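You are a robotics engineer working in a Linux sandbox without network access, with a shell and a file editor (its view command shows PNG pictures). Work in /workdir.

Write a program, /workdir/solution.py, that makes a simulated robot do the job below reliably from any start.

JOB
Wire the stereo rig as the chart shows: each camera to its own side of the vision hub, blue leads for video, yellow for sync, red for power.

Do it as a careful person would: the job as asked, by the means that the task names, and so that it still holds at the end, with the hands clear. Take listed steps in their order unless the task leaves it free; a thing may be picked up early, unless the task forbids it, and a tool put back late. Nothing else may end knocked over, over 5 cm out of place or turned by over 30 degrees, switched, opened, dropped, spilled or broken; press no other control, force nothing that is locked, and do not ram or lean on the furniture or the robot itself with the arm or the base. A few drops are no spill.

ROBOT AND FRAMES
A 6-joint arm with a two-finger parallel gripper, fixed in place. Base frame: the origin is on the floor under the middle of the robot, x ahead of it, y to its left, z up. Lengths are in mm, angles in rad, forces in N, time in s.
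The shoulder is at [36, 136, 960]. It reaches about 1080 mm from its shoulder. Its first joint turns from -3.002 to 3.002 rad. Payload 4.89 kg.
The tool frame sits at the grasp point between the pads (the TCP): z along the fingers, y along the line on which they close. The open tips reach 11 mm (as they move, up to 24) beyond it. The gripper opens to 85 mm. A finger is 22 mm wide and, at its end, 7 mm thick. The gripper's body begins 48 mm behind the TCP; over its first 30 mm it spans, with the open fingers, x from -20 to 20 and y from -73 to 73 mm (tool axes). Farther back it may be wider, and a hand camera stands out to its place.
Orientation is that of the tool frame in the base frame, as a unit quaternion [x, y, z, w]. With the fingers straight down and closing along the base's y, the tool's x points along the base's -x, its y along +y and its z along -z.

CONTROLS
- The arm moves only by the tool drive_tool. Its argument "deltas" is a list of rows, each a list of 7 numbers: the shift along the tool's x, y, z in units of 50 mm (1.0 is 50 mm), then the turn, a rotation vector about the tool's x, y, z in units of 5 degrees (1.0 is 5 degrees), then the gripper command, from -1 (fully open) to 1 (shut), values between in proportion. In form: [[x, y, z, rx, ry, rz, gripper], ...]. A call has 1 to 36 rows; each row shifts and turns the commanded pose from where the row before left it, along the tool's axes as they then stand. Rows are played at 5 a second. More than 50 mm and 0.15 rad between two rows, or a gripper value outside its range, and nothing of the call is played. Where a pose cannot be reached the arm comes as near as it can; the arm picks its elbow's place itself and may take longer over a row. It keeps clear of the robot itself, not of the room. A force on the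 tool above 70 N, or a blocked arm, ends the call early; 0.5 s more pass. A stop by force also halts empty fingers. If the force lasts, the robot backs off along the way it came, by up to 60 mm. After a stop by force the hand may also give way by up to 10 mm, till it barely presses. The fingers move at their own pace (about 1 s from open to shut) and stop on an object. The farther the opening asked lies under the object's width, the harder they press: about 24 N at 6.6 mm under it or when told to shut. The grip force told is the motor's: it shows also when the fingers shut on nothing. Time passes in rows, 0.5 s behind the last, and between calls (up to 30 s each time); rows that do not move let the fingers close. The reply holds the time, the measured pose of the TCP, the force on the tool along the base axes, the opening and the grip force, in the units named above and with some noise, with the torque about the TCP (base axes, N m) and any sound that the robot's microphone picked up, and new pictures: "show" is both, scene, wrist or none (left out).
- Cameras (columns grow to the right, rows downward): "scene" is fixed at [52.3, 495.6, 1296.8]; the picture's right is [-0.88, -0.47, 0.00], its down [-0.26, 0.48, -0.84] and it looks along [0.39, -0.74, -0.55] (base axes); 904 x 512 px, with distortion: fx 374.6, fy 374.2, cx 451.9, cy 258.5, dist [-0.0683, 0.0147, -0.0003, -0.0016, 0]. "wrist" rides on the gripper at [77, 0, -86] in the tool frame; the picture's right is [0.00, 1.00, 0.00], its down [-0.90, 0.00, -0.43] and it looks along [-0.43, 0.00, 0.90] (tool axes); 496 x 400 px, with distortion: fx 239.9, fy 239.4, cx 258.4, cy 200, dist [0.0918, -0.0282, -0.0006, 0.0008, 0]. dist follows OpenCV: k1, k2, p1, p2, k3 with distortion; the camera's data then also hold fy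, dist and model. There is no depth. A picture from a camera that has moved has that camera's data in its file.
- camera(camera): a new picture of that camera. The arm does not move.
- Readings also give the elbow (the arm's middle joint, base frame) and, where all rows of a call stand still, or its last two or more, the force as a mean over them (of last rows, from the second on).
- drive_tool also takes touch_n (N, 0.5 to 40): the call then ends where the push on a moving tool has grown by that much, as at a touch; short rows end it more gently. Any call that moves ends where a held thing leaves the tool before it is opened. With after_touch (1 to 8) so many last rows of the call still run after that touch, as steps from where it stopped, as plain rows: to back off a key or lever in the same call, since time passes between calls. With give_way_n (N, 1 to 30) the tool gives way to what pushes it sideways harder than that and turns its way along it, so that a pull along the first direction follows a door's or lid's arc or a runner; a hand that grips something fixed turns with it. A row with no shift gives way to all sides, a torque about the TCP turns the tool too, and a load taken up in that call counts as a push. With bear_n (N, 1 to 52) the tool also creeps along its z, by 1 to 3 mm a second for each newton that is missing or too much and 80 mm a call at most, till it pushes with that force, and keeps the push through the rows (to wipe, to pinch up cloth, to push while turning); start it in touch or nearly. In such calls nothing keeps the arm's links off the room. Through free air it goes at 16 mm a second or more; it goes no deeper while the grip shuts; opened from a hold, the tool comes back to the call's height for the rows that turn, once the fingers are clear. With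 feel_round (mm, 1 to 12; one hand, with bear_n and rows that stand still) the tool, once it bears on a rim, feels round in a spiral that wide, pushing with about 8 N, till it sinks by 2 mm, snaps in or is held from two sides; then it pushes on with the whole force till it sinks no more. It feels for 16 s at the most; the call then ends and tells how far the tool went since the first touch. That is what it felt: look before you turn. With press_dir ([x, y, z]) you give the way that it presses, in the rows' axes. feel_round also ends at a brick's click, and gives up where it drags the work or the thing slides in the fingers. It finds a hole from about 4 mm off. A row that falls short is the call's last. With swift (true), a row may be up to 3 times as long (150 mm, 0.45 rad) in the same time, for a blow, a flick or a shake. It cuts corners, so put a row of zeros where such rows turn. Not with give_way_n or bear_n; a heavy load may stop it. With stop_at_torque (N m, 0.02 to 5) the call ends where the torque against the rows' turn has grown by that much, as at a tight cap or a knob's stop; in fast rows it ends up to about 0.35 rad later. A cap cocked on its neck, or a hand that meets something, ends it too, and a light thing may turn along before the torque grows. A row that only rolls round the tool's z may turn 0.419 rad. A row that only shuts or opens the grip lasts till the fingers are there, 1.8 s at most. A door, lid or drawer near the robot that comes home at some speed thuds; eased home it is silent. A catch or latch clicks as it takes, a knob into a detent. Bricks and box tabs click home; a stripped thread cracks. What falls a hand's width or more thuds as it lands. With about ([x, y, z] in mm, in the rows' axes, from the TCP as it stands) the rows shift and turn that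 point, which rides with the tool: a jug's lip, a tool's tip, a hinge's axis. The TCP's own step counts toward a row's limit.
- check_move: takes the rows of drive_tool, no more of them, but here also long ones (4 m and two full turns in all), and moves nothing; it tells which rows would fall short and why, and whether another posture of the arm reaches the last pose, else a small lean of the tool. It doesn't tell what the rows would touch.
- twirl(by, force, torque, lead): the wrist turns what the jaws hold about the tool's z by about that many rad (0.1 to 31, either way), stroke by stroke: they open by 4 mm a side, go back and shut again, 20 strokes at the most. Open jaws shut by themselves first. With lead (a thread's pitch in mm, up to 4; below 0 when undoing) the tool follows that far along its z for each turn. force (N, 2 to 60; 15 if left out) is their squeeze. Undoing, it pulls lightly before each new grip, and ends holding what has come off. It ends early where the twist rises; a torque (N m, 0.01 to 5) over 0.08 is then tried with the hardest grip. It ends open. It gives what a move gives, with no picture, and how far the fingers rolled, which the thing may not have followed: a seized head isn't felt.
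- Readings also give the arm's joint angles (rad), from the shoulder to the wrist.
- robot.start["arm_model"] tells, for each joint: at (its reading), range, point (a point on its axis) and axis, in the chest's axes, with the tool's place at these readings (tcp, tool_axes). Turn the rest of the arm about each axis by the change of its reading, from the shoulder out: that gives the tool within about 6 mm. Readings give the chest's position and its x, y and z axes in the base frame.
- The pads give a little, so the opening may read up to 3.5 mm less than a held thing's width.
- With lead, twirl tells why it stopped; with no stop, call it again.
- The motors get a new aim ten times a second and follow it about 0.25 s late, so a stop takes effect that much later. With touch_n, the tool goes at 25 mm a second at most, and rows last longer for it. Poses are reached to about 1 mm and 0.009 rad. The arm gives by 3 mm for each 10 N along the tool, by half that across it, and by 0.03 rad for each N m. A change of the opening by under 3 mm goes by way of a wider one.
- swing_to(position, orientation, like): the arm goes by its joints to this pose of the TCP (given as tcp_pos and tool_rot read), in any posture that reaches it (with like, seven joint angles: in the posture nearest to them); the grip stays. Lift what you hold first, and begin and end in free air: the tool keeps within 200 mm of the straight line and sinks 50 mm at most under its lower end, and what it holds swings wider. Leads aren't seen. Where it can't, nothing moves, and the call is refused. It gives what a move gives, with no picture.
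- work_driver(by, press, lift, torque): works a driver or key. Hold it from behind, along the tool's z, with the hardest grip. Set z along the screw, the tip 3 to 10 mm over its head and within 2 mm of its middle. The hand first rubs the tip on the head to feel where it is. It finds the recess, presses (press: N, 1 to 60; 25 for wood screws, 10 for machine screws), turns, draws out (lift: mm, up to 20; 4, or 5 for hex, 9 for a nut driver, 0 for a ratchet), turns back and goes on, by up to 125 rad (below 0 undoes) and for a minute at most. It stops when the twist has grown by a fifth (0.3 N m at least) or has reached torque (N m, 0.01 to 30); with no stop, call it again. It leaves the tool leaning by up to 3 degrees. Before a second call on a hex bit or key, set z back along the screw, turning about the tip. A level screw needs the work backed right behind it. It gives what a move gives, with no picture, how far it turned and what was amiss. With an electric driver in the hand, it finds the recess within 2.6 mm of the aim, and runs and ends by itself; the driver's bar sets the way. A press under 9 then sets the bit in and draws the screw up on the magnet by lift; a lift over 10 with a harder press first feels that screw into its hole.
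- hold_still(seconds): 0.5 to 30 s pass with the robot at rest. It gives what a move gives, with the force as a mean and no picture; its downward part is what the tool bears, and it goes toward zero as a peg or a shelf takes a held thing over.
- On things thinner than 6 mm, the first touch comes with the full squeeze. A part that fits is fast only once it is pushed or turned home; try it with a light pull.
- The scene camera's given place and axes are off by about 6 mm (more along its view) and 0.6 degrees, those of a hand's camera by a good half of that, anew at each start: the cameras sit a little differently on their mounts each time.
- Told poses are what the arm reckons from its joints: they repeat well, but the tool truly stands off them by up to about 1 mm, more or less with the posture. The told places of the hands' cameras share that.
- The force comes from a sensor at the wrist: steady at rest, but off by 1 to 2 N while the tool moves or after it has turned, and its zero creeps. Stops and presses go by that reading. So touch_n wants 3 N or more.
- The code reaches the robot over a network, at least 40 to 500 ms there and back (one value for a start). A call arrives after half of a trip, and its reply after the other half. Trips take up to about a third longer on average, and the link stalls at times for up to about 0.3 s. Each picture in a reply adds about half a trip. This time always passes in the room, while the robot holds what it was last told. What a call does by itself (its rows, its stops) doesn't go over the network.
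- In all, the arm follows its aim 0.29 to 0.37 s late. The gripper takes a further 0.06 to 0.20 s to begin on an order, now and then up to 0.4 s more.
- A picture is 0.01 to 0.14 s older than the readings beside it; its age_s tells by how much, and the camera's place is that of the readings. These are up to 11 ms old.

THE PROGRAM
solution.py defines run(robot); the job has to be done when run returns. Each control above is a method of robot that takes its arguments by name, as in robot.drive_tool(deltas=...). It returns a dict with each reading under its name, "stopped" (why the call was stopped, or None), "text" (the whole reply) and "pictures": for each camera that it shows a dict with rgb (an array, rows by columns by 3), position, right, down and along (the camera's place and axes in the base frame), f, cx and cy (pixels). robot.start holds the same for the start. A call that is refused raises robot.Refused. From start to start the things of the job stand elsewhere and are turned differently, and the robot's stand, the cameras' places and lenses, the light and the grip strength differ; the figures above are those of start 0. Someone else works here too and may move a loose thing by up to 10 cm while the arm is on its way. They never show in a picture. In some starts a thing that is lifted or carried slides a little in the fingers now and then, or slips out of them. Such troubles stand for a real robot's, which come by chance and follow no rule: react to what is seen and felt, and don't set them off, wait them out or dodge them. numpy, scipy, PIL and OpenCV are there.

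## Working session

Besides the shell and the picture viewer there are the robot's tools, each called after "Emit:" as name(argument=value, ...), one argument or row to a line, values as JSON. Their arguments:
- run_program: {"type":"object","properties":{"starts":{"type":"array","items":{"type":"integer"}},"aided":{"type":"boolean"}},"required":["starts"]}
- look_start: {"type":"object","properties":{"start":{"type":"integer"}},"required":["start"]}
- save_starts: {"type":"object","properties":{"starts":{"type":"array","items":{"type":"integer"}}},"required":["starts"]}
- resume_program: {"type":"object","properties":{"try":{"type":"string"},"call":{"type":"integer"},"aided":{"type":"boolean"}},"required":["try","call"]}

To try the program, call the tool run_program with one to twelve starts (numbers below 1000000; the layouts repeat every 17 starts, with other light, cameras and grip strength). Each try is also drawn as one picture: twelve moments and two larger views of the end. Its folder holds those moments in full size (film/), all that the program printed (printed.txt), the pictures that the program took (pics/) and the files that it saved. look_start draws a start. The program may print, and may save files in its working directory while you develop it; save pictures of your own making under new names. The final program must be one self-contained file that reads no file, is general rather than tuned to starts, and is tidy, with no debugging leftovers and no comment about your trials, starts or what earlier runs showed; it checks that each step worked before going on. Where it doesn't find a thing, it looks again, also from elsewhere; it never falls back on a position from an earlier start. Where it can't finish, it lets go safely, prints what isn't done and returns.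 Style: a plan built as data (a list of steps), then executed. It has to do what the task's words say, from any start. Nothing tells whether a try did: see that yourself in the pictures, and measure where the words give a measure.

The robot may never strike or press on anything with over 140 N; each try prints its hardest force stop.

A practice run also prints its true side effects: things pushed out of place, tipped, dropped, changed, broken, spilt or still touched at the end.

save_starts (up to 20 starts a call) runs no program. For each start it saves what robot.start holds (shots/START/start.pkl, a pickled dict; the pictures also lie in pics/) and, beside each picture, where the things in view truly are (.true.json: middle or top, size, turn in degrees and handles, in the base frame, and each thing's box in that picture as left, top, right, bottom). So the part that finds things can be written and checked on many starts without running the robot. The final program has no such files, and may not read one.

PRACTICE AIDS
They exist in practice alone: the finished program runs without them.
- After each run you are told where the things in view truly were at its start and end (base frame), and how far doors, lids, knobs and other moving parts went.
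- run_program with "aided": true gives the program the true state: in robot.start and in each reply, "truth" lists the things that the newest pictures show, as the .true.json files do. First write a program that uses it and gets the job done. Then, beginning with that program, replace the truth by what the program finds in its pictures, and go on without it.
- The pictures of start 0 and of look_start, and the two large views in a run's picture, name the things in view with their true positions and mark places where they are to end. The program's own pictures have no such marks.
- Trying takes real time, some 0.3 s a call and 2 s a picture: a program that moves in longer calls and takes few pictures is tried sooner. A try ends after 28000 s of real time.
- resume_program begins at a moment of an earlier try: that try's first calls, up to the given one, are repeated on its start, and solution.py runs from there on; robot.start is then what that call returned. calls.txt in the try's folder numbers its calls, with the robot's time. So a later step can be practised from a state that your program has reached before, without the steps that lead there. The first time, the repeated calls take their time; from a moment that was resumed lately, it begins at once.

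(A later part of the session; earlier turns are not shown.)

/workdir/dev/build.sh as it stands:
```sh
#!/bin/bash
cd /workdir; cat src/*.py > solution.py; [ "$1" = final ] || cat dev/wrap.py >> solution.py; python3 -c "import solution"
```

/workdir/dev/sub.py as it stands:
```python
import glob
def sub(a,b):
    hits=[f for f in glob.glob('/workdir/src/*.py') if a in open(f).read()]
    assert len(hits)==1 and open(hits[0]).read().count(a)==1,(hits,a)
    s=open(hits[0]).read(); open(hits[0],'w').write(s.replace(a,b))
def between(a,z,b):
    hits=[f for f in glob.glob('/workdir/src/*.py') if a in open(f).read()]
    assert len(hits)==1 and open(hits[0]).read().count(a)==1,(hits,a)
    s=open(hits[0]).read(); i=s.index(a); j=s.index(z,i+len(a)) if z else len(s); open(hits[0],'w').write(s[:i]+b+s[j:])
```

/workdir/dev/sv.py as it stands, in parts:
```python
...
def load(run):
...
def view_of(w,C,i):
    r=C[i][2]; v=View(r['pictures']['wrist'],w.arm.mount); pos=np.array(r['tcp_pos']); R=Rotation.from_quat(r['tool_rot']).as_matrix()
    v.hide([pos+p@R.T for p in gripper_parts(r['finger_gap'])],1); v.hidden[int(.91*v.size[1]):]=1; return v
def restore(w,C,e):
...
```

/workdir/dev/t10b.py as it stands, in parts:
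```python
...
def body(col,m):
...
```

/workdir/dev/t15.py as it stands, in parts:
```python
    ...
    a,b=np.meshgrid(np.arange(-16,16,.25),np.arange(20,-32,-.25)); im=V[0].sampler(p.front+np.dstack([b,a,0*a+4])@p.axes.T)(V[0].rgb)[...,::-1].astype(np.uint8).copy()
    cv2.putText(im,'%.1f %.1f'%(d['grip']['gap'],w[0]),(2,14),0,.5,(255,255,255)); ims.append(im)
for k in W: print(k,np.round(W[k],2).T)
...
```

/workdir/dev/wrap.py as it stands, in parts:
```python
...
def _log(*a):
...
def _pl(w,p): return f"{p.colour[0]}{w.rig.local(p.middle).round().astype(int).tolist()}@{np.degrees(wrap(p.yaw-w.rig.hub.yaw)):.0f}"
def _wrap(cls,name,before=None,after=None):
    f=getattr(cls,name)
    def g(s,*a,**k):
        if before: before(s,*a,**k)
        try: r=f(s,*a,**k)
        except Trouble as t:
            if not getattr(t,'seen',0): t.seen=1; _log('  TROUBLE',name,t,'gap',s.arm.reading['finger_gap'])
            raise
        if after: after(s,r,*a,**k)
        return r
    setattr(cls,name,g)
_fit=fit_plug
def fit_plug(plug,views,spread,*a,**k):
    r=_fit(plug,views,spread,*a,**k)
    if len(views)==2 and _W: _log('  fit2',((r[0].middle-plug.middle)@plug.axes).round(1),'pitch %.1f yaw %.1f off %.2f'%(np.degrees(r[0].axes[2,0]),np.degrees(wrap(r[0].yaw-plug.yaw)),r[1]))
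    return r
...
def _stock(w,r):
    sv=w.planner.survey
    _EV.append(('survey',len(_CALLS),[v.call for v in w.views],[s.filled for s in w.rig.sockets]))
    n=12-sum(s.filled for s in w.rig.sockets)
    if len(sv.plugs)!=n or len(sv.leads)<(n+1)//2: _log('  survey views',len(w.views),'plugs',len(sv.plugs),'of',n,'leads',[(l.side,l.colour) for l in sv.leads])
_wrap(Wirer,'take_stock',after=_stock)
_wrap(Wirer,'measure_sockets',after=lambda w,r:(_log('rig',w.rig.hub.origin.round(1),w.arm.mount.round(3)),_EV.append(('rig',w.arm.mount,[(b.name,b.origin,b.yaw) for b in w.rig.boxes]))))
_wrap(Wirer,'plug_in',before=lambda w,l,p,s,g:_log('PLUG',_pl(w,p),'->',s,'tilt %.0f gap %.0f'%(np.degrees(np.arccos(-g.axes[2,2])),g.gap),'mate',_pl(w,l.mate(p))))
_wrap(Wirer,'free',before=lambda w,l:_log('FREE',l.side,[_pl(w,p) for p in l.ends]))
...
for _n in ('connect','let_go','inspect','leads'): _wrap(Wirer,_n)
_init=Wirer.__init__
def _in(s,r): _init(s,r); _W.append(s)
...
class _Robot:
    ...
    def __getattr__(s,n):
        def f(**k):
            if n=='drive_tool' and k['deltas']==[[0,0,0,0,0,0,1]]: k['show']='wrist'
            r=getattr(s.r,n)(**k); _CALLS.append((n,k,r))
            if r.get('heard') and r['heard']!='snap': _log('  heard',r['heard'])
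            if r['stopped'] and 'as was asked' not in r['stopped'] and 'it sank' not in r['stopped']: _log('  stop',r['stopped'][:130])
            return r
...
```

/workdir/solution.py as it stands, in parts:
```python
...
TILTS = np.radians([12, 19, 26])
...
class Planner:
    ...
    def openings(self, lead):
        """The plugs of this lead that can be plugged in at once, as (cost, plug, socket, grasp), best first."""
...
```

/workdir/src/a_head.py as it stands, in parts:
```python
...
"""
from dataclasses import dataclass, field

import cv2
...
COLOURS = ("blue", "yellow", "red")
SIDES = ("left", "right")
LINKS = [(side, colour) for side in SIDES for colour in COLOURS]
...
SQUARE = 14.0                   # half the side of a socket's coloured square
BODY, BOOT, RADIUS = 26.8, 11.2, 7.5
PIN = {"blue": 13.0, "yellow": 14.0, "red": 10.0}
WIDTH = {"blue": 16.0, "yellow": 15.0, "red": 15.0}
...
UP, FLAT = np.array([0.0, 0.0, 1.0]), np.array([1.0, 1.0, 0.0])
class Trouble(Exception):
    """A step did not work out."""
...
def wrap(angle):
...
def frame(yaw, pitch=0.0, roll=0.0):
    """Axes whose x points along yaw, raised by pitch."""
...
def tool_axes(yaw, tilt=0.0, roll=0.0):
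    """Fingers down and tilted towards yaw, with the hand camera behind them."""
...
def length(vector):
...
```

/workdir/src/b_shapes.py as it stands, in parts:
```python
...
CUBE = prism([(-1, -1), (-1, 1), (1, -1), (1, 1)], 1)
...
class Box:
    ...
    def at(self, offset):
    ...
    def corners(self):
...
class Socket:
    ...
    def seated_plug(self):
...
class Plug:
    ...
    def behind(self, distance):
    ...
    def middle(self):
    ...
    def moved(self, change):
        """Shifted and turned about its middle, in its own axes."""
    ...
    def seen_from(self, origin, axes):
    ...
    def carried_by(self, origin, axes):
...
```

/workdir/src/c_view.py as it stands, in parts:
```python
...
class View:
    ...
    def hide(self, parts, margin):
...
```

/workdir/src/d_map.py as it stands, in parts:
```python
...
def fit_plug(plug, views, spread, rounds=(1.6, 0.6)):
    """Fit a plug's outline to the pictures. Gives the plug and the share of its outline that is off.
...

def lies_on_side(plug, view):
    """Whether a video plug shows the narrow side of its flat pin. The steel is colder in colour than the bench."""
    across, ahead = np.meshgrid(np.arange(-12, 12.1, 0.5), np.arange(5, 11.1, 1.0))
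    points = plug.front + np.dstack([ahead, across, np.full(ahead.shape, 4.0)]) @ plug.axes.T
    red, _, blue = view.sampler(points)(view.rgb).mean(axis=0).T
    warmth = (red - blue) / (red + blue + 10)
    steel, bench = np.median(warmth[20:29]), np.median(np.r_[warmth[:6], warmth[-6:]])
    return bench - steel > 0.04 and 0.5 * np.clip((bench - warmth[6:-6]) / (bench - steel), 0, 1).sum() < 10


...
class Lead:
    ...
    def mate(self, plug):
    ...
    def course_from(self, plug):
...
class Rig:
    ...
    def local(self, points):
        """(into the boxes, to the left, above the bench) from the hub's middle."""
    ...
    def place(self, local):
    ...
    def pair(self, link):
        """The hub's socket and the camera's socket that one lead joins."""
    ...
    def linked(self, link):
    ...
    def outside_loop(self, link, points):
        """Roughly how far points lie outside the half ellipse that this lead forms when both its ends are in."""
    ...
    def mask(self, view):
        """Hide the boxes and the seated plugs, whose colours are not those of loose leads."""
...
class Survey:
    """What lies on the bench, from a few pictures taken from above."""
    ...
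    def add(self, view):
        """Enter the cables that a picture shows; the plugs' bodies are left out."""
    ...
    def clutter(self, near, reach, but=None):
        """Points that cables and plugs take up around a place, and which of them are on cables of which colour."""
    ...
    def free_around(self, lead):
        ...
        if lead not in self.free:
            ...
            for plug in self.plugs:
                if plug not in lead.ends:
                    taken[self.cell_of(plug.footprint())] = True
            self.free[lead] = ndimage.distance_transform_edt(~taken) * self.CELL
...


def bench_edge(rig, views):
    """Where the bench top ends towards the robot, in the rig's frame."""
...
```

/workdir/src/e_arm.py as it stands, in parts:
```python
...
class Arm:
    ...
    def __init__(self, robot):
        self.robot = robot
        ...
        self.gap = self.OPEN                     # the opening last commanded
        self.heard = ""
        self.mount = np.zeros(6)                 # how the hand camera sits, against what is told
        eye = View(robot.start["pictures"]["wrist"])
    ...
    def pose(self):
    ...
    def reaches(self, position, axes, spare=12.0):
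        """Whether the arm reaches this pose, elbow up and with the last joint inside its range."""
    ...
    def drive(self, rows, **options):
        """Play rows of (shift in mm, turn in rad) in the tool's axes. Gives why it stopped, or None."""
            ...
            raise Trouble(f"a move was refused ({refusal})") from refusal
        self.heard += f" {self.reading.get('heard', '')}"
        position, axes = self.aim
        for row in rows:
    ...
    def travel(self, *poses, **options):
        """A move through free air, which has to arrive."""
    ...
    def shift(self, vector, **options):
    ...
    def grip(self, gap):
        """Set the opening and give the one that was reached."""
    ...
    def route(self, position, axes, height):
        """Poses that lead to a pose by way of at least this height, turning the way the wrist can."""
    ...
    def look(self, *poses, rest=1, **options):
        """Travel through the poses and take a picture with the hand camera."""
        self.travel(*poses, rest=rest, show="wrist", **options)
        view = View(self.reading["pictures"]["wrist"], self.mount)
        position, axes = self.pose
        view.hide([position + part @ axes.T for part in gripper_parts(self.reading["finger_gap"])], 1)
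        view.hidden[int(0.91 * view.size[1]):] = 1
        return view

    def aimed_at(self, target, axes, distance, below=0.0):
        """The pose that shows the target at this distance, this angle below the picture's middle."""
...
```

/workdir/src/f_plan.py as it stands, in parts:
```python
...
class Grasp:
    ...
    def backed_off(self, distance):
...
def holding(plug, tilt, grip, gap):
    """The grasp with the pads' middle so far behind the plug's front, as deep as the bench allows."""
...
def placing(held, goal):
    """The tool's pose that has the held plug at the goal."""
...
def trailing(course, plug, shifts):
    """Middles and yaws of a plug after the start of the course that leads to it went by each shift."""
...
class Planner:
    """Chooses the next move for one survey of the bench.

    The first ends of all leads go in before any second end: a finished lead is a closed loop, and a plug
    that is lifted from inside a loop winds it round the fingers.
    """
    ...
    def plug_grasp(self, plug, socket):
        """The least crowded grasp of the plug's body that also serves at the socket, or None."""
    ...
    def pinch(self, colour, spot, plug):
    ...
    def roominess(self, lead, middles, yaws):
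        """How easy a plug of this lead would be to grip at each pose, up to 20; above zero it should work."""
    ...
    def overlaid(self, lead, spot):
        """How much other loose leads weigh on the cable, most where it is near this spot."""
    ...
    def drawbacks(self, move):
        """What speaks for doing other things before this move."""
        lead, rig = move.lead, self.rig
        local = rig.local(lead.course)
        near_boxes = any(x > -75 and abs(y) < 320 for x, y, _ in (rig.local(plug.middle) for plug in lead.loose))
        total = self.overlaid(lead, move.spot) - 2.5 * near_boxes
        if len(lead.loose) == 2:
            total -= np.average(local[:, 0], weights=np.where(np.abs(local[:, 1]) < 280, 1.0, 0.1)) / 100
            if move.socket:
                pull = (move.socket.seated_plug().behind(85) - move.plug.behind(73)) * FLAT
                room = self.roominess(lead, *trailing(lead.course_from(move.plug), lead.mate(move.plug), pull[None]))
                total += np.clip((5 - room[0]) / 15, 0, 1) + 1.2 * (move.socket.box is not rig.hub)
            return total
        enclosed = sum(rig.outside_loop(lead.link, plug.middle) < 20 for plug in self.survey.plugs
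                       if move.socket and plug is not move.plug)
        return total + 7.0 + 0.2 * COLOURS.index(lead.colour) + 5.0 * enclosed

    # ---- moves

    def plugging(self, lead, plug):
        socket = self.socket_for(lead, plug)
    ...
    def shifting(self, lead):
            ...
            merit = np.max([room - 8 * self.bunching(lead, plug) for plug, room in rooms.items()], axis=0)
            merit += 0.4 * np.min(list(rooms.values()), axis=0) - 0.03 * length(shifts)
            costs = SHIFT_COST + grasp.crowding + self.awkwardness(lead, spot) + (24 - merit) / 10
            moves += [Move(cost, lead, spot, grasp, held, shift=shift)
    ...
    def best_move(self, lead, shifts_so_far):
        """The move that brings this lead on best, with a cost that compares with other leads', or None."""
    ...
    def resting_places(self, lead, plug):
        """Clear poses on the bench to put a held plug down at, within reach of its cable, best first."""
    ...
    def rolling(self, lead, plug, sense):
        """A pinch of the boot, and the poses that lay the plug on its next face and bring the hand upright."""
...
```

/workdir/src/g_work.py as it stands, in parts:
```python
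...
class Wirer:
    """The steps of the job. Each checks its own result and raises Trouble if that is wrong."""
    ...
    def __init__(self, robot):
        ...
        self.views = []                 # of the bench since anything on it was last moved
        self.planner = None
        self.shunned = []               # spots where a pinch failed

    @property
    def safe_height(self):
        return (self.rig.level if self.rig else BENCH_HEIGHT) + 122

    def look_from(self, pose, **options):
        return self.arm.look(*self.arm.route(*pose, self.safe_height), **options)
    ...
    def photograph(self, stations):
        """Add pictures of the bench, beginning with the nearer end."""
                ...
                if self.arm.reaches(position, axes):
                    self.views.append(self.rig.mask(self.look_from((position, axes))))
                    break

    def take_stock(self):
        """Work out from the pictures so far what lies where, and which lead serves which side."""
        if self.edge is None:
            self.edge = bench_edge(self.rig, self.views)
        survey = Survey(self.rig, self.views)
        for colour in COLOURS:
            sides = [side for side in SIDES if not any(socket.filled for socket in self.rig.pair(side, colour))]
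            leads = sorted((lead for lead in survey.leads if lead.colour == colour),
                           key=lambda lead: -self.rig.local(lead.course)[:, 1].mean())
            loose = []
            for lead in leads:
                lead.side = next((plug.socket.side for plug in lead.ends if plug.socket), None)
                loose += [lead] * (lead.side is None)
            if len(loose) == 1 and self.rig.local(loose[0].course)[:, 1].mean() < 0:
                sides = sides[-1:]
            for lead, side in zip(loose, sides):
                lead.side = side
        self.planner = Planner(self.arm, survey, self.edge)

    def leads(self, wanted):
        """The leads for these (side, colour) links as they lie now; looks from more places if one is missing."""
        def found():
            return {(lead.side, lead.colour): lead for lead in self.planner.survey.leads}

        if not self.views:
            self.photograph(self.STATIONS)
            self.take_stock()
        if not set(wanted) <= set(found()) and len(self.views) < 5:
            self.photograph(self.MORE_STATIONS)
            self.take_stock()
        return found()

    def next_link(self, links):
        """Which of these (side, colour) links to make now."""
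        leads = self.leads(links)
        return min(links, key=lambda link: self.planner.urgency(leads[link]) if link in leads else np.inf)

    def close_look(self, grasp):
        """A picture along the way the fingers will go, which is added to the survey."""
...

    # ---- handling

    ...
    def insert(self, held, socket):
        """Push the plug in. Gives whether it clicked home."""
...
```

```bash
cd /workdir && python3 - <<'EOF'
import sys; sys.path.insert(0,'dev')
from sub import *
sub('from dataclasses import dataclass, field\n','from collections import Counter\nfrom dataclasses import dataclass\n')
sub('''                if plug not in lead.ends:
''','''                if plug.colour != lead.colour or all(length(plug.middle - end.middle) > 10 for end in lead.ends):
''')
sub('''        self.planner = None
        self.shunned = []               # spots where a pinch failed
''','''        self.planner = None
        self.moves = {}                 # the best move for each link that is still open
        self.achieved = set()           # the steps that are done, apart from the links
        self.shunned = {colour: [] for colour in COLOURS}       # spots where taking hold went wrong
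        self.shifts, self.rolls = Counter(), Counter()          # made so far, for each link
        self.narrow = set()             # links whose video plug felt as if it lay on its side
        self.offsets = [0.0]            # how far to the left of the measured sockets the plugs went home
''')
between('    def take_stock(self):','    def close_look(self','''    def take_stock(self):
        """Work out from the pictures so far what lies where, and which lead serves which side."""
        if self.edge is None:
            self.edge = bench_edge(self.rig, self.views)
        survey = Survey(self.rig, self.views)
        for lead in survey.leads:
            lead.side = next((plug.socket.side for plug in lead.ends if plug.socket), None)
        claims = [(sign * self.rig.local(lead.course)[:, 1].mean(), lead, side)
                  for lead in survey.leads for sign, side in zip((1, -1), SIDES)]
        free = [link for link in LINKS if not any(socket.filled for socket in self.rig.pair(link))]
        for _, lead, side in sorted(claims, key=lambda claim: -claim[0]):
            if lead.side is None and (side, lead.colour) in free:
                lead.side = side
                free.remove(lead.link)
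        self.planner = Planner(self.arm, survey, self.edge, self.shunned)

    def next_link(self, links):
        """Which of these (side, colour) links to work on now. Looks from more places if a plug is missing."""
        def all_found():
            survey = self.planner.survey
            return set(links) <= {lead.link for lead in survey.leads if set(lead.loose) <= set(survey.plugs)}

        if "pop" in self.arm.heard:
            self.check_sockets()
        if not self.views:
            self.photograph(self.STATIONS)
        if not all_found() and len(self.views) < 5:
            self.photograph(self.MORE_STATIONS)
        moves = [self.planner.best_move(lead, self.shifts[lead.link])
                 for lead in self.planner.survey.leads if lead.link in links]
        self.moves = {move.lead.link: move for move in moves if move}
        if not self.moves:
            self.check_sockets()
            raise Trouble("no lead was found that could be taken hold of")
        return min(self.moves, key=lambda link: self.moves[link].cost)

''')
sub('''                    self.views.append(self.rig.mask(self.look_from((position, axes))))
                    break
''','''                    self.views.append(self.rig.mask(self.look_from((position, axes))))
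                    break
        self.take_stock()
''')
between('    # ---- handling',None,'''    def find_again(self, plug, view):
        """The plug as this newest picture shows it."""
        found = min((other for other in self.planner.survey.plugs if other.colour == plug.colour),
                    key=lambda other: length(other.middle - plug.middle), default=plug)
        fitted, off = fit_plug(found, [view], [3, 3, 0, 0, 0, 0.1])
        if off > 0.2 or length(fitted.middle - plug.middle) > 20:
            self.views = []
            raise Trouble("the plug is no longer where it was seen")
        found.front, found.axes = fitted.front, fitted.axes
        return found

    # ---- handling

    def take(self, grasp, narrowest, widest):
        """Come down to the grasp and shut the fingers, which have to stop between these openings."""
        self.views = []
        self.arm.move(grasp.backed_off(0), speed=18.0, touch_n=5.0)
        if (grasp.position - self.arm.pose[0]) @ grasp.axes[:, 2] > 2.2:
            raise Trouble("a finger came down on something")
        if not narrowest < self.arm.grip(0.0) < widest:
            raise Trouble("the fingers did not close on the right thing")

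    def carry(self, *poses, **options):
        """Move with a lead in the fingers, gently enough not to pull a seated plug out."""
        if self.arm.move(*poses, speed=100.0, touch_n=15.0, **options):
            raise Trouble("the lead caught on something")

    def let_go(self):
        """Open a little and draw the fingers out, up to a safe height."""
        arm = self.arm
        if arm.gap == 0:
            arm.grip(max(arm.reading["finger_gap"] + 7.5, 16.0))
        position, axes = arm.aim = arm.pose
        if position[2] > self.safe_height - 2:
            return
        out = position - 25 * axes[:, 2]
        for limit in (9.0, 9.0, 12.0, 15.0, 18.0):
            if not arm.move((out, axes), (np.r_[out[:2], max(out[2], self.safe_height)], axes), touch_n=limit):
                return
            pull = arm.force @ self.rig.hub.axes         # a cable holds the fingers: give it slack
            out = arm.pose[0] + self.rig.hub.axes @ [-6, 14 * np.sign(pull[1]), 0]
        raise Trouble("the hand is caught in a lead")

    def put_down(self, held, lead, plug):
        """Lay what the fingers still hold on a clear spot, or where the cable ends the way there."""
        arm = self.arm
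        if arm.reading["finger_gap"] < 2.0:
            return
        poses = [placing(held, place) for place in self.planner.resting_places(lead, plug)]
        position, axes = next((pose for pose in poses if self.planner.fits(24.0, pose)), placing(held, plug))
        arm.move(*arm.route(position + 16 * UP, axes, position[2] + 60), speed=100.0, touch_n=15.0)
        arm.shift((position[2] - arm.aim[0][2]) * UP, speed=15.0, touch_n=4.0)

    def pick(self, plug, socket, above):
        """Grip the plug by its body. Gives its pose in the tool frame."""
        arm = self.arm
        grasp = self.planner.plug_grasp(plug, socket)
        if grasp is None:
            raise Trouble("seen from close by, the plug is not clear")
        held = plug.seen_from(grasp.position, grasp.axes)
        self.views, arm.gap = [], grasp.gap
        views = [above, self.rig.mask(arm.look(grasp.backed_off(95), grasp.backed_off(22), rest=2))]
        fitted, off = fit_plug(plug, views, [3, 3, 3, 0, 0.1, 0.1])
        if fitted.middle[2] < plug.middle[2] + 2.5 and abs(fitted.pitch + 0.02) < 0.08:     # it lies on the bench alone
            fitted, off = fit_plug(plug, views, [3, 3, 0, 0, 0, 0.1])
        if off > 0.15 or length((fitted.middle - plug.middle)[:2]) > 6:
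            raise Trouble("the plug is no longer where it was seen")
        self.take(Grasp(*placing(held, Plug(plug.colour, fitted.front, frame(fitted.yaw, fitted.pitch))), grasp.gap),
                  2 * RADIUS - 1.5, WIDTH[plug.colour] + 1.6)
        held.front = fitted.seen_from(*arm.pose).front * [1, 0, 1]
        return held

    def has_slid(self, held, view):
        """Whether the picture shows the plug elsewhere in the fingers than it was gripped."""
        view.hidden[:] = 0
        view.hide([box.corners() for box in self.rig.boxes], 0)
        expected = held.carried_by(*self.arm.pose)
        seen, _ = fit_plug(expected, [view], [0, 2, 3, 0, 0.1, 0])
        return False

    def offering(self, held, socket, distance):
        """The tool's pose that has the held plug in line with the socket, its front so far from the panel."""
        return placing(held, socket.seated_plug().moved([-distance, np.median(self.offsets[-5:]), 0, 0, 0, 0]))

    def standoff(self, held, socket):
        """How far the held plug's front is from the panel."""
        return (socket.mouth - held.carried_by(*self.arm.pose).front) @ socket.box.axes[:, 0]

    def enter(self, held, socket):
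        """Bring the pin into the socket, feeling round for the hole if it lands on the rim."""
        arm, pin = self.arm, PIN[held.colour]
        self.carry(self.offering(held, socket, pin + 4.0))
        arm.move(self.offering(held, socket, pin - 6.0), speed=9.0, touch_n=6.0)
        if self.standoff(held, socket) > pin - 3.2:
            arm.drive([np.zeros(6)] * 3, bear_n=12.0, feel_round=4.0, about=held.front.tolist(),
                      press_dir=held.axes[:, 0].tolist())
        if self.standoff(held, socket) > pin - 3.2:
            raise Trouble(f"the pin did not enter {socket}")

    def push_home(self, held, socket):
        """Push the plug in all the way. It has to click or, failing that, to withstand a light pull."""
        arm, inward = self.arm, socket.box.axes[:, 0]

        def clicked():
            return bool(arm.heard & {"snap", "click"})

        def push():
            unloaded = arm.force @ inward
            for beyond in (2.5, 4.0, 5.5, 7.0):
                lag = (arm.aim[0] - arm.pose[0]) @ inward
                arm.shift(inward * max(self.standoff(held, socket) + beyond - lag, 1.0), speed=12.0, touch_n=22.0)
                if unloaded - arm.force @ inward > (12.0 if clicked() else 22.0):
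                    break

        push()
        if not clicked():
            arm.move(arm.pose)
            if not arm.shift(-20 * inward, speed=10.0, touch_n=15.0) or self.standoff(held, socket) > 4:
                raise Trouble(f"the plug did not click into {socket}")
            arm.move(arm.pose)
            push()
        socket.filled = True

    def plug_in(self, move):
        arm, lead, socket = self.arm, move.lead, move.socket
        above = self.close_look(move.grasp)
        plug = self.find_again(move.plug, above)
        if plug.colour == "blue" and (lead.link in self.narrow or lies_on_side(plug, above)):
            self.narrow.discard(lead.link)
            self.rolls[lead.link] += 1
            if self.rolls[lead.link] % 3:       # the third time it is tried as it lies, in case the look deceives
                self.roll_over(lead, plug)
                return
        held = self.pick(plug, socket, above)
        width = arm.reading["finger_gap"]
        position, axes = self.offering(held, socket, 50.0)
        try:
            self.carry(*arm.route(position, axes, position[2] + 26), rest=1, show="wrist")
            if arm.reading["finger_gap"] < width - 1.5 or self.has_slid(held, arm.view()):
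                raise Trouble("the plug slipped in the fingers")
            arm.heard -= {"snap", "click"}
            self.enter(held, socket)
            self.push_home(held, socket)
        except Trouble:
            if self.standoff(held, socket) < 30:
                if width < WIDTH[plug.colour] - 0.45:
                    self.narrow.add(lead.link)
                arm.shift(-40 * socket.box.axes[:, 0], touch_n=30.0)
            self.put_down(held, lead, plug)
            raise
        self.offsets.append((held.carried_by(*arm.pose).front - socket.mouth) @ socket.box.axes[:, 1])

    def roll_over(self, lead, plug):
        """Lay a video plug on its next face. The cable is lifted, so that it doesn't twist the plug back."""
        arm = self.arm
        grasp, poses = self.planner.rolling(lead, plug, (-1) ** self.rolls[lead.link])
        arm.gap = grasp.gap
        arm.travel(grasp.backed_off(95), grasp.backed_off(20))
        self.take(grasp, 6.0, 10.0)
        arm.travel(*arm.route(*poses[0], poses[0][0][2]), *poses[1:3], speed=100.0)
        arm.move(poses[3], speed=15.0, touch_n=4.0)
        arm.grip(11.0)
        arm.travel(*poses[4:], speed=30.0)

    def draw_aside(self, move):
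        """Pinch the lead by a boot or by its cable and shift it, so that a plug comes clear."""
        arm = self.arm
        view = self.close_look(move.grasp)
        grasp = self.planner.pinch(move.lead.colour, move.spot, move.plug and self.find_again(move.plug, view))
        if grasp is None:
            if not len(self.planner.survey.clutter(move.spot, 14)[move.lead.colour]):
                self.views = []
            raise Trouble("seen from close by, the lead cannot be pinched there")
        self.shifts[move.lead.link] += 1
        arm.gap = grasp.gap
        arm.travel(*arm.route(*grasp.backed_off(85), 0.0), grasp.backed_off(20))
        self.take(grasp, *((3.0, 10.0) if move.plug else (1.0, 6.5 if grasp.crowding < 2 else 11.0)))
        position, axes = arm.aim
        self.carry((position + 14 * UP, axes), (position + move.shift + 14 * UP, axes))
        arm.move((position + move.shift + (1 if move.plug else 4) * UP, axes), touch_n=4.0)
        arm.grip(grasp.gap)

    def connect(self, side, colour):
        """Make the next move towards having this lead in the hub and in its camera."""
        move = self.moves[side, colour]
        self.achieved -= {"inspect", "stand_clear"}
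        try:
            (self.plug_in if move.socket else self.draw_aside)(move)
        except Trouble:
            self.shunned[colour].append(move.spot)
            raise
        finally:
            self.let_go()

    # ---- checking

    def plugs_in(self, box):
        """For each socket of the box, the plug that is seen in it; those without one are looked at again."""
        sockets, found = [socket for socket in self.rig.sockets if socket.box is box], {}
        self.arm.gap = self.arm.OPEN
        for aside in (0, 45, -45):
            poses = [self.arm.aimed_at(box.at(aside), tool_axes(box.yaw, tilt), 195, 0.2) for tilt in (0.0, 0.15, 0.3)]
            view = self.look_from(next((pose for pose in poses if self.arm.reaches(*pose)), poses[-1]), rest=2)
            found.update((socket, plug_in_socket(view, socket)) for socket in sockets if not found.get(socket))
            if all(found[socket] or not socket.filled for socket in sockets):
                break
        return found

    def check_sockets(self):
        """See which sockets hold a plug, and push home any that stands out."""
        arm, self.views = self.arm, []
        arm.heard.clear()
        for box in sorted(self.rig.boxes, key=lambda box: length(box.origin - arm.aim[0])):
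            for socket, plug in self.plugs_in(box).items():
                socket.filled &= plug is not None and length(plug.front - socket.mouth) < 2.5
                if plug and not socket.filled:
                    self.press_in(plug, socket)

    def press_in(self, plug, socket):
        arm, grasp = self.arm, holding(plug, TILTS[0], 17, WIDTH[plug.colour] + 8)
        arm.gap = grasp.gap
        try:
            arm.travel(*arm.route(*grasp.backed_off(60), self.safe_height), grasp.backed_off(22))
            self.take(grasp, 2 * RADIUS - 1.5, WIDTH[plug.colour] + 1.6)
            arm.heard -= {"snap", "click"}
            self.push_home(plug.seen_from(*arm.pose), socket)
        finally:
            self.let_go()

    def inspect(self):
        self.check_sockets()
        empty = [str(socket) for socket in self.rig.sockets if not socket.filled]
        if empty:
            raise Trouble("no plug is seen in " + " or ".join(empty))

    def stand_clear(self):
        self.let_go()
        if self.rig:
            self.arm.travel(*self.arm.route(self.rig.place([-250, 0, 250]), tool_axes(self.rig.hub.yaw),
                                            self.safe_height))

    def has_done(self, step):
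        if step.link:
            return self.rig is not None and self.rig.linked(step.link)
        return step.action in self.achieved


# ---------------------------------------------------------------- the plan

MOST_TURNS, MOST_SETBACKS_IN_A_ROW = 70, 9


@dataclass(frozen=True)
class Step:
    name: str
    action: str                     # a method of Wirer
    link: tuple = ()                # (side, colour), for the steps that connect a lead


def build_plan():
    return [Step("find the rig", "find_rig"),
            Step("measure the sockets", "measure_sockets"),
            *(Step(f"connect the {side} camera's {colour} lead", "connect", (side, colour)) for side, colour in LINKS),
            Step("check the plugs", "inspect"),
            Step("stand clear", "stand_clear")]


def execute(plan, wirer):
    """Work on the first step that isn't done till none is left. The leads' steps take turns, move by move."""
    setbacks = 0
    for _ in range(MOST_TURNS):
        waiting = [step for step in plan if not wirer.has_done(step)]
        if not waiting or setbacks >= MOST_SETBACKS_IN_A_ROW:
            return
        step = waiting[0]
        try:
            if step.link:
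                choice = {other.link: other for other in waiting if other.link}
                step = choice[wirer.next_link(list(choice))]
            getattr(wirer, step.action)(*step.link)
            wirer.achieved.add(step.action)
            setbacks = 0
        except Trouble as trouble:
            print(f"Setback ({step.name}): {trouble}.")
            setbacks += 1


def run(robot):
    plan, wirer = build_plan(), Wirer(robot)
    execute(plan, wirer)
    if not wirer.has_done(plan[-1]):
        execute(plan[-1:], wirer)
    undone = [step.name for step in plan if not wirer.has_done(step)]
    print("Not done: " + "; ".join(undone) + "." if undone else "All six leads are plugged in.")
''')
sub('''        self.heard = ""
''','''        self.heard = set()                       # the words for the sounds picked up
''')
sub('''        self.heard += f" {self.reading.get('heard', '')}"
''','''        self.heard |= {sound for sound in ("snap", "click", "pop") if sound in str(self.reading.get("heard"))}
''')
sub('''        self.travel(*poses, rest=rest, show="wrist", **options)
        view =''','''        self.travel(*poses, rest=rest, show="wrist", **options)
        return self.view()

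    def view(self):
        """The hand camera's picture in the last reply, with the fingers masked."""
        view =''')
sub('''def lies_on_side(''','''def plug_in_socket(view, socket):
    """The plug that the picture shows in this socket, home or standing out of it, or None."""
    square = socket.mouth + (CUBE * [0, SQUARE, SQUARE]) @ socket.box.axes.T
    view.hide([square], 1)
    fits = [fit_plug(socket.seated_plug().moved([-out, 0, 0, 0, 0, 0]), [view], [4, 1, 0, 0, 0, 0])
            for out in (0, 5, 10)]
    plug, off = min(fits, key=lambda fit: fit[1])
    out, aside, _ = (socket.mouth - plug.front) @ plug.axes
    if off > 0.15 or abs(aside) > 2.5 or out > PIN[plug.colour]:
        return None
    return socket.seated_plug().moved([-max(out, 0), 0, 0, 0, 0, 0])


def lies_on_side(''')
EOF
cat > dev/t21.py <<'EOF'
__name__='x'; exec(open('/workdir/dev/sv.py').read())
ims=[]
for r in sorted(glob.glob('runs/00[789]_*'),key=lambda r:int(r.split('start')[1])):
    w,C,S=load(r); o=''
    if int(r.split('start')[1]) in (4,9,16): continue
    for i in range(len(C)-4,len(C)-1):
        v=view_of(w,C,i); box=min(w.rig.boxes,key=lambda b:length(b.origin-v.position))
        for s in w.rig.sockets:
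            if s.box is box:
                p=plug_in_socket(v,s); f,off=fit_plug(s.seated_plug(),[v],[4,1,0,0,0,0]); d=(s.mouth-f.front)@f.axes
                o+=' %s/%.1f,%.1f,%d'%('NONE' if p is None else '%.1f'%length(p.front-s.mouth),d[0],d[1],100*off)
    print(r[14:],o)
EOF
python3 dev/t21.py
```

```text
0  0.4/0.4,0.2,0 2.2/2.0,0.1,1 1.3/1.3,0.4,0 0.7/0.6,-0.2,1 0.6/0.6,-0.6,0 0.4/0.4,-0.4,0 2.2/2.2,-0.2,0 4.3/4.2,-0.1,0 2.0/2.0,0.6,0 0.2/0.2,-0.6,0 1.0/1.0,-0.6,0 1.8/1.8,-0.4,0
1  0.0/-0.4,-0.4,4 0.8/0.8,-0.3,0 0.6/0.6,-0.3,0 0.0/-0.1,-0.5,2 1.0/1.0,-0.4,0 0.6/0.6,-0.2,0 0.6/0.6,0.3,0 2.2/2.2,0.3,0 0.1/0.1,0.2,1 0.6/0.6,0.3,0 1.8/1.8,0.2,0 0.0/-0.3,0.3,0
2  0.2/0.2,-0.7,3 1.9/1.9,-0.7,0 1.0/1.0,-0.5,0 0.7/0.7,-0.4,0 1.7/1.6,-0.8,0 0.3/0.3,-0.3,0 0.0/-0.9,-0.5,1 1.2/1.1,-0.4,1 0.0/0.0,-0.9,0 0.1/0.1,-0.0,0 2.2/2.1,-0.3,0 0.0/-0.4,0.2,0
3  0.0/-0.4,-0.7,0 0.6/0.5,-0.6,1 0.2/0.2,-0.6,0 0.6/0.6,-1.3,0 0.3/0.3,-0.8,0 0.9/0.9,-0.5,0 0.1/0.1,-0.4,0 0.4/0.3,-0.2,0 0.1/0.1,-0.2,0 0.7/0.7,0.2,0 0.6/0.5,-0.3,1 0.3/0.3,-0.3,0
5  0.6/0.5,-0.7,1 1.4/1.4,-0.6,0 0.4/0.4,-0.5,0 0.1/0.1,-0.7,1 0.8/0.8,-0.6,0 0.3/0.3,-0.2,0 0.4/0.4,0.0,0 1.2/1.2,-0.3,0 0.5/0.5,-0.1,0 0.0/-0.1,0.0,0 1.3/1.2,-0.0,0 0.3/0.3,-0.1,0
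6  0.0/-0.1,0.0,0 1.0/0.8,-0.1,1 0.5/0.5,-0.0,0 1.0/1.0,-0.1,0 0.9/0.9,-0.5,0 0.4/0.4,-0.6,0 0.4/0.4,0.1,0 0.8/0.7,0.0,0 0.9/0.9,-0.2,0 0.5/0.5,-0.7,0 0.9/0.9,-0.4,0 0.5/0.5,-0.2,0
7  0.3/0.3,-0.3,0 0.6/0.6,-0.8,0 0.2/0.2,-0.4,0 0.4/0.4,0.2,0 1.1/1.0,0.1,0 1.1/1.1,0.2,0 0.0/-0.1,0.5,0 0.9/0.8,0.1,1 0.7/0.6,0.6,0 0.1/0.0,-0.4,0 0.8/0.7,-0.5,0 0.3/0.3,-0.4,0
```

```bash
cd /workdir && python3 - <<'EOF'
s=open('dev/wrap.py').read()
i=s.index("_wrap(Wirer,'plug_in'"); j=s.index("_init=Wirer.__init__")
s=s[:i]+'''def _mv(w,m):
    if m.socket: return 'PLUG %.1f %s -> %s tilt %.0f gap %.0f mate %s'%(m.cost,_pl(w,m.plug),m.socket,np.degrees(np.arccos(-m.grasp.axes[2,2])),m.grasp.gap,_pl(w,m.lead.mate(m.plug)))
    return 'SHIFT %.1f %s %s at %s by %s lean %.0f %s'%(m.cost,m.lead.side,'boot' if m.plug else 'cable',w.rig.local(m.spot)[:2].round(),(m.shift@w.rig.hub.axes)[:2].round(),np.degrees(np.arccos(min(1,-m.grasp.axes[2,2]))),' '.join(_pl(w,p) for p in m.lead.ends))
_wrap(Wirer,'connect',before=lambda w,s,c:_log(_mv(w,w.moves[s,c])))
_wrap(Wirer,'put_down',before=lambda w,*a:_log('  PUT DOWN'))
_wrap(Wirer,'roll_over',before=lambda w,*a:_log('  ROLL'))
_wrap(Wirer,'press_in',before=lambda w,p,s:_log('  PRESS',s))
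_wrap(Wirer,'plugs_in',after=lambda w,r,b:_log('  seen',b.name,[p and round(float(length(p.front-s.mouth)),1) for s,p in r.items()]))
_wrap(Wirer,'pick',after=lambda w,r,*a:_EV.append(('pick',len(_CALLS)-1,r.colour,r.front,r.axes)))
def _held(w,r,h,v):
    _EV.append(('held',len(_CALLS)-1,h.colour,h.front,h.axes))
    e=h.carried_by(*w.arm.pose); f,off=_fit(e,[v],[0,2,3,0,.1,0])
    _log('  held',r,((f.front-e.front)@e.axes)[1:].round(1),((f.behind(BODY)-e.behind(BODY))@e.axes)[2].round(1),'off %.2f'%off,'F',w.arm.force,'gap',w.arm.reading['finger_gap'])
_wrap(Wirer,'has_slid',after=_held)
_I=[0]
def _ins(w,h,s):
    o=''
    for k,kw,rd in _CALLS[_I[0]+1:]:
        p=h.carried_by(np.array(rd['tcp_pos']),Rotation.from_quat(rd['tool_rot']).as_matrix())
        o+=f" {'FEEL' if 'feel_round' in kw else ''}{((p.front-s.mouth)@s.box.axes).round(1).tolist()}{'!' if rd['stopped'] else ''}F{np.array(rd['contact_force'])@s.box.axes[:,0]:.0f}{rd.get('heard','')}"
    _log('  insert',o[-400:])
_wrap(Wirer,'enter',before=lambda w,*a:_I.__setitem__(0,len(_CALLS)),failed=_ins)
_wrap(Wirer,'push_home',after=lambda w,r,h,s:_ins(w,h,s),failed=_ins)
for _n in ('let_go','inspect','next_link','carry','take','find_rig','stand_clear'): _wrap(Wirer,_n)
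'''+s[j:]
s=s.replace("after=None):","after=None,failed=None):").replace("""            if not getattr(t,'seen',0)""","""            if failed: failed(s,*a,**k)
            if not getattr(t,'seen',0)""")
s=s.replace("""            if n=='drive_tool' and k['deltas']==[[0,0,0,0,0,0,1]]: k['show']='wrist'\n""","")
s=s.replace("if len(views)==2 and _W:","if len(views)==2 and _W and spread[2]:")
s=s.replace("len(sv.leads)<(n+1)//2","len(sv.leads)!=sum(not w.rig.linked(l) for l in LINKS) or any(p not in sv.plugs for l in sv.leads for p in l.loose)")
open('dev/wrap.py','w').write(s)
EOF
cat > dev/l.sh <<'EOF'
#!/bin/bash
# brief log: only moves and what is unusual
grep -v -e 'fit2' -e '  held False' $1/log.txt | awk '!/  insert / || /FEEL/ || !/snap/' | sed -e "s/the //g; s/ socket//; s/, /,/g; s/ tilt 12 gap 2[78]//" | cut -c1-${2:-170}
EOF
cat > dev/t22.py <<'EOF'
__name__='x'; exec(open('/workdir/dev/sv.py').read()); exec(open('/workdir/dev/wrap.py').read())
for r in sorted(glob.glob('runs/00[789]_*'),key=lambda r:int(r.split('start')[1])):
    w,C,S=load(r); t=time.time(); sv=restore(w,C,S[0]); t1=time.time()
    M=[w.planner.best_move(l,0) for l in sv.leads]; print(r,'%.1f %.1f'%(t1-t,time.time()-t1))
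    for m in sorted(filter(None,M),key=lambda m:m.cost): print('  ',_mv(w,m).replace('the ','').replace(' socket','').replace(', ',',').replace(' tilt 12',''))
EOF
dev/build.sh; python3 dev/t22.py
```

```text
Traceback (most recent call last):
  File "/workdir/dev/t22.py", line 3, in <module>
    w,C,S=load(r); t=time.time(); sv=restore(w,C,S[0]); t1=time.time()
                                     ~~~~~~~^^^^^^^^^^
  File "<string>", line 14, in restore
  File "<string>", line 18, in g
  File "<string>", line 32, in _stock
AttributeError: 'View' object has no attribute 'call'
```

```bash
cd /workdir && sed -i 's/v.hidden\[int(.91\*v.size\[1\]):\]=1; return v/v.hidden[int(.91*v.size[1]):]=1; v.call=i; return v/' dev/sv.py && python3 dev/t22.py
```

```text
Traceback (most recent call last):
  File "/workdir/dev/t22.py", line 4, in <module>
    M=[w.planner.best_move(l,0) for l in sv.leads]; print(r,'%.1f %.1f'%(t1-t,time.time()-t1))
       ~~~~~~~~~~~~~~~~~~~^^^^^
  File "/workdir/src/f_plan.py", line 272, in best_move
    moves = [move for move in (self.plugging(lead, plug) for plug in lead.loose) if move]
                              ^^^^^^^^^^^^^^^^^^^^^^^^^^^^^^^^^^^^^^^^^^^^^^^^^^
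  File "/workdir/src/f_plan.py", line 272, in <genexpr>
    moves = [move for move in (self.plugging(lead, plug) for plug in lead.loose) if move]
                               ~~~~~~~~~~~~~^^^^^^^^^^^^
  File "/workdir/src/f_plan.py", line 229, in plugging
    grasp = self.plug_grasp(plug, socket) if plug in self.survey.plugs else None
            ~~~~~~~~~~~~~~~^^^^^^^^^^^^^^
  File "/workdir/src/f_plan.py", line 102, in plug_grasp
    grasps += [grasp] * (grasp.crowding < 3)
              ~~~~~~~~^~~~~~~~~~~~~~~~~~~~~~
TypeError: can't multiply sequence by non-int of type 'numpy.bool'
```

```bash
cd /workdir && python3 - <<'EOF'
import sys; sys.path.insert(0,'dev')
from sub import *
sub('''                grasps += [grasp] * (grasp.crowding < 3)
''','''                if grasp.crowding < 3:
                    grasps.append(grasp)
''')
EOF
python3 dev/t22.py
```

```text
runs/007_start0 0.5 1.5
   PLUG -1.0 b[-30,104,8]@-71 -> hub's left blue tilt 19 gap 28 mate b[-131,428,8]@107
   SHIFT 0.6 right boot at [ -48. -288.] by [-152.  -63.] lean 13 r[-49,-314,8]@-91 r[-41,24,8]@88
   PLUG 1.5 r[-150,17,8]@-92 -> hub's left red gap 27 mate r[-142,356,8]@88
   PLUG 1.6 b[-172,-129,8]@99 -> hub's right blue gap 28 mate b[-113,-462,8]@-79
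   PLUG 2.2 y[-220,58,8]@-91 -> hub's left yellow gap 27 mate y[-211,396,8]@88
   PLUG 2.2 y[-23,-432,8]@-89 -> right camera's yellow gap 27 mate y[-28,-94,8]@91
runs/008_start1 0.5 0.7
   PLUG 0.5 b[-19,333,8]@83 -> left camera's blue gap 23 mate b[-54,-3,8]@-95
   SHIFT 1.1 right boot at [ -34. -240.] by [ -48. -115.] lean 26 r[-33,-266,8]@-87 r[-46,70,8]@92
   PLUG 1.4 y[-136,-29,8]@90 -> hub's right yellow gap 27 mate y[-138,-368,8]@-90
   PLUG 1.4 r[-131,90,8]@-87 -> hub's left red gap 27 mate r[-150,428,8]@93
   PLUG 2.1 b[-218,-59,8]@96 -> hub's right blue gap 28 mate b[-183,-395,8]@-83
   PLUG 2.1 y[-213,18,8]@-96 -> hub's left yellow gap 27 mate y[-178,354,8]@84
runs/009_start2 0.5 0.7
   SHIFT 0.3 right boot at [ -44. -170.] by [-117.  117.] lean 13 y[-39,-145,8]@80 y[-101,-477,8]@-101
   PLUG 0.5 r[-151,258,8]@111 -> left camera's red gap 27 mate r[-33,-56,8]@-69
   PLUG 1.3 b[-87,20,8]@74 -> hub's right blue gap 28 mate b[-172,-307,8]@-104
   PLUG 1.5 b[-19,376,8]@88 -> left camera's blue gap 28 mate b[-26,38,8]@-90
   PLUG 1.7 r[-87,-79,8]@101 -> hub's right red gap 22 mate r[-25,-411,8]@-79
   PLUG 2.0 y[-201,54,8]@-89 -> hub's left yellow gap 27 mate y[-203,392,8]@90
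runs/009_start3 0.5 0.9
   PLUG -1.2 r[-28,-126,8]@91 -> hub's right red gap 27 mate r[-21,-463,8]@-88
   PLUG 1.0 y[-110,-132,8]@95 -> hub's right yellow gap 27 mate y[-82,-468,8]@-85
   PLUG 1.3 r[-135,90,8]@-92 -> hub's left red gap 27 mate r[-124,428,8]@88
   PLUG 2.0 b[-200,-37,8]@92 -> hub's right blue gap 28 mate b[-190,-375,8]@-89
   PLUG 2.0 y[-193,37,8]@-87 -> hub's left yellow gap 27 mate y[-211,375,8]@93
   PLUG 3.2 b[-36,441,8]@94 -> left camera's blue tilt 19 gap 28 mate b[-14,107,8]@-85
runs/009_start4 0.5 1.6
   SHIFT 0.7 right boot at [-56. -94.] by [-42.  42.] lean 13 b[-83,-405,8]@-94 b[-53,-68,8]@85
   PLUG 1.4 y[-146,-49,8]@91 -> hub's right yellow gap 27 mate y[-139,-387,8]@-89
   PLUG 1.6 b[15,376,8]@81 -> left camera's blue gap 28 mate b[-32,40,8]@-98
   PLUG 2.1 r[-139,49,8]@-93 -> hub's left red gap 27 mate r[-115,382,8]@87
   PLUG 2.1 r[51,-459,8]@-74 -> right camera's red gap 27 mate r[-42,-134,8]@106
   SHIFT 4.3 left boot at [-139.  152.] by [-60.   0.] lean 0 y[-142,125,8]@-94 y[-140,460,8]@88
runs/009_start5 0.5 1.2
   PLUG -0.1 r[40,-391,8]@-78 -> right camera's red gap 27 mate r[-23,-59,8]@100
   PLUG 0.8 b[-97,94,8]@-104 -> hub's left blue gap 28 mate b[-15,422,8]@76
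   PLUG 1.7 r[-143,33,8]@-80 -> hub's left red gap 27 mate r[-202,365,8]@100
   PLUG 2.0 y[-200,45,8]@102 -> hub's right yellow gap 27 mate y[-133,-285,8]@-78
   SHIFT 2.5 left cable at [-44. 268.] by [-165.   -0.] lean 12 y[-37,150,8]@-80 y[-96,483,8]@100
   SHIFT 3.8 right boot at [-181. -130.] by [64. 64.] lean 0 b[-185,-105,8]@97 b[-149,-441,8]@-84
runs/009_start6 0.5 0.2
   PLUG -1.0 b[-59,69,8]@-80 -> hub's left blue gap 28 mate b[-111,401,8]@104
   PLUG 0.3 r[25,-408,8]@-82 -> right camera's red gap 27 mate r[-23,-74,8]@98
   PLUG 1.3 y[-145,31,8]@95 -> hub's right yellow gap 27 mate y[-120,-305,8]@-85
   PLUG 1.9 b[-182,-36,8]@87 -> hub's right blue gap 28 mate b[-200,-374,8]@-94
   PLUG 2.1 y[-215,52,8]@-91 -> hub's left yellow gap 27 mate y[-210,390,8]@90
   PLUG 2.4 r[-100,133,8]@-94 -> hub's left red gap 27 mate r[-64,466,8]@84
runs/009_start7 0.5 0.5
   PLUG -0.1 r[30,-372,8]@-78 -> right camera's red gap 27 mate r[-36,-41,8]@101
   PLUG 1.4 y[-128,-85,8]@87 -> hub's right yellow gap 27 mate y[-148,-422,8]@-93
   PLUG 2.0 b[-199,-76,8]@91 -> hub's right blue gap 28 mate b[-197,-415,8]@-90
   PLUG 3.0 r[-218,46,8]@-92 -> hub's left red gap 27 mate r[-159,376,8]@76
   PLUG 4.4 b[-146,29,8]@-82 -> hub's left blue gap 28 mate b[-198,360,8]@100
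   PLUG 6.1 y[-203,442,8]@98 -> left camera's yellow gap 27 mate y[-165,108,8]@-85
runs/008_start9 0.5 0.8
   PLUG -1.3 r[-61,-102,8]@93 -> hub's right red gap 22 mate r[-44,-440,8]@-87
   PLUG 0.0 y[-12,-343,8]@-84 -> right camera's yellow gap 27 mate y[-46,-6,8]@96
   PLUG 1.6 y[-174,121,8]@-96 -> hub's left yellow gap 27 mate y[-135,458,8]@84
   PLUG 1.8 r[-131,127,8]@-110 -> hub's left red gap 27 mate r[-14,444,8]@70
   PLUG 1.9 b[-212,42,8]@97 -> hub's right blue gap 28 mate b[-177,-289,8]@-84
   SHIFT 3.4 left cable at [ 54. 352.] by [-165.   -0.] lean 12 b[-16,100,8]@-106 b[79,419,8]@73
runs/008_start16 0.5 1.7
   PLUG 1.2 y[-120,-21,8]@89 -> hub's right yellow gap 27 mate y[-127,-358,8]@-91
   SHIFT 1.8 left cable at [-49. 330.] by [-165.    0.] lean 12 r[-14,137,8]@-90 r[-13,475,8]@90
   PLUG 2.0 y[-208,77,8]@-95 -> hub's left yellow gap 27 mate y[-177,413,8]@85
   SHIFT 2.4 left cable at [-45. 142.] by [-165.    0.] lean 0 b[-29,-37,8]@-91 b[-16,301,8]@88
   PLUG 3.3 r[-160,58,8]@84 -> hub's right red gap 27 mate r[-193,-277,8]@-96
   PLUG 6.4 b[-196,-439,8]@-89 -> right camera's blue gap 28 mate b[-198,-102,8]@91
```

```bash
cd /workdir && python3 - <<'EOF'
import sys; sys.path.insert(0,'dev')
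from sub import *
between('''        lead, rig = move.lead, self.rig
''','''    # ---- moves''','''        lead, rig = move.lead, self.rig
        local, ends = rig.local(lead.course), [rig.local(plug.middle) for plug in lead.loose]
        # what lies near the boxes goes first, before other plugs stand out above it
        distance = -np.average(local[:, 0], weights=np.where(np.abs(local[:, 1]) < 280, 1.0, 0.1))
        total = distance / 100 - 2.5 * any(x > -75 and abs(y) < 320 for x, y, _ in ends)
        total += self.overlaid(lead, move.spot)
        if len(ends) == 1:
            can_wait = abs(ends[0][1]) > 280
            enclosed = sum(rig.outside_loop(lead.link, plug.middle) < 20 for plug in self.survey.plugs
                           if move.socket and plug is not move.plug)
            total += 7.0 * can_wait + 5.0 * enclosed
        elif move.socket:
            pull = (move.socket.seated_plug().behind(85) - move.plug.behind(73)) * FLAT
            room = self.roominess(lead, *trailing(lead.course_from(move.plug), lead.mate(move.plug), pull[None]))
            total += np.clip((5 - room[0]) / 15, 0, 2) + 1.2 * (move.socket.box is not rig.hub)
        return total

''')
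sub('0.03 * length(shifts)','0.05 * length(shifts)')
sub('(24 - merit)','(22 - merit)')
sub('''    The first ends of all leads go in before any second end: a finished lead is a closed loop, and a plug
    that is lifted from inside a loop winds it round the fingers.''','''    As far as it can be done, all leads go into the hub before any goes into a camera: a finished lead is a
    closed loop, and a plug that is lifted from inside a loop winds it round the fingers.''')
EOF
dev/build.sh
```

```text
(no output)
```

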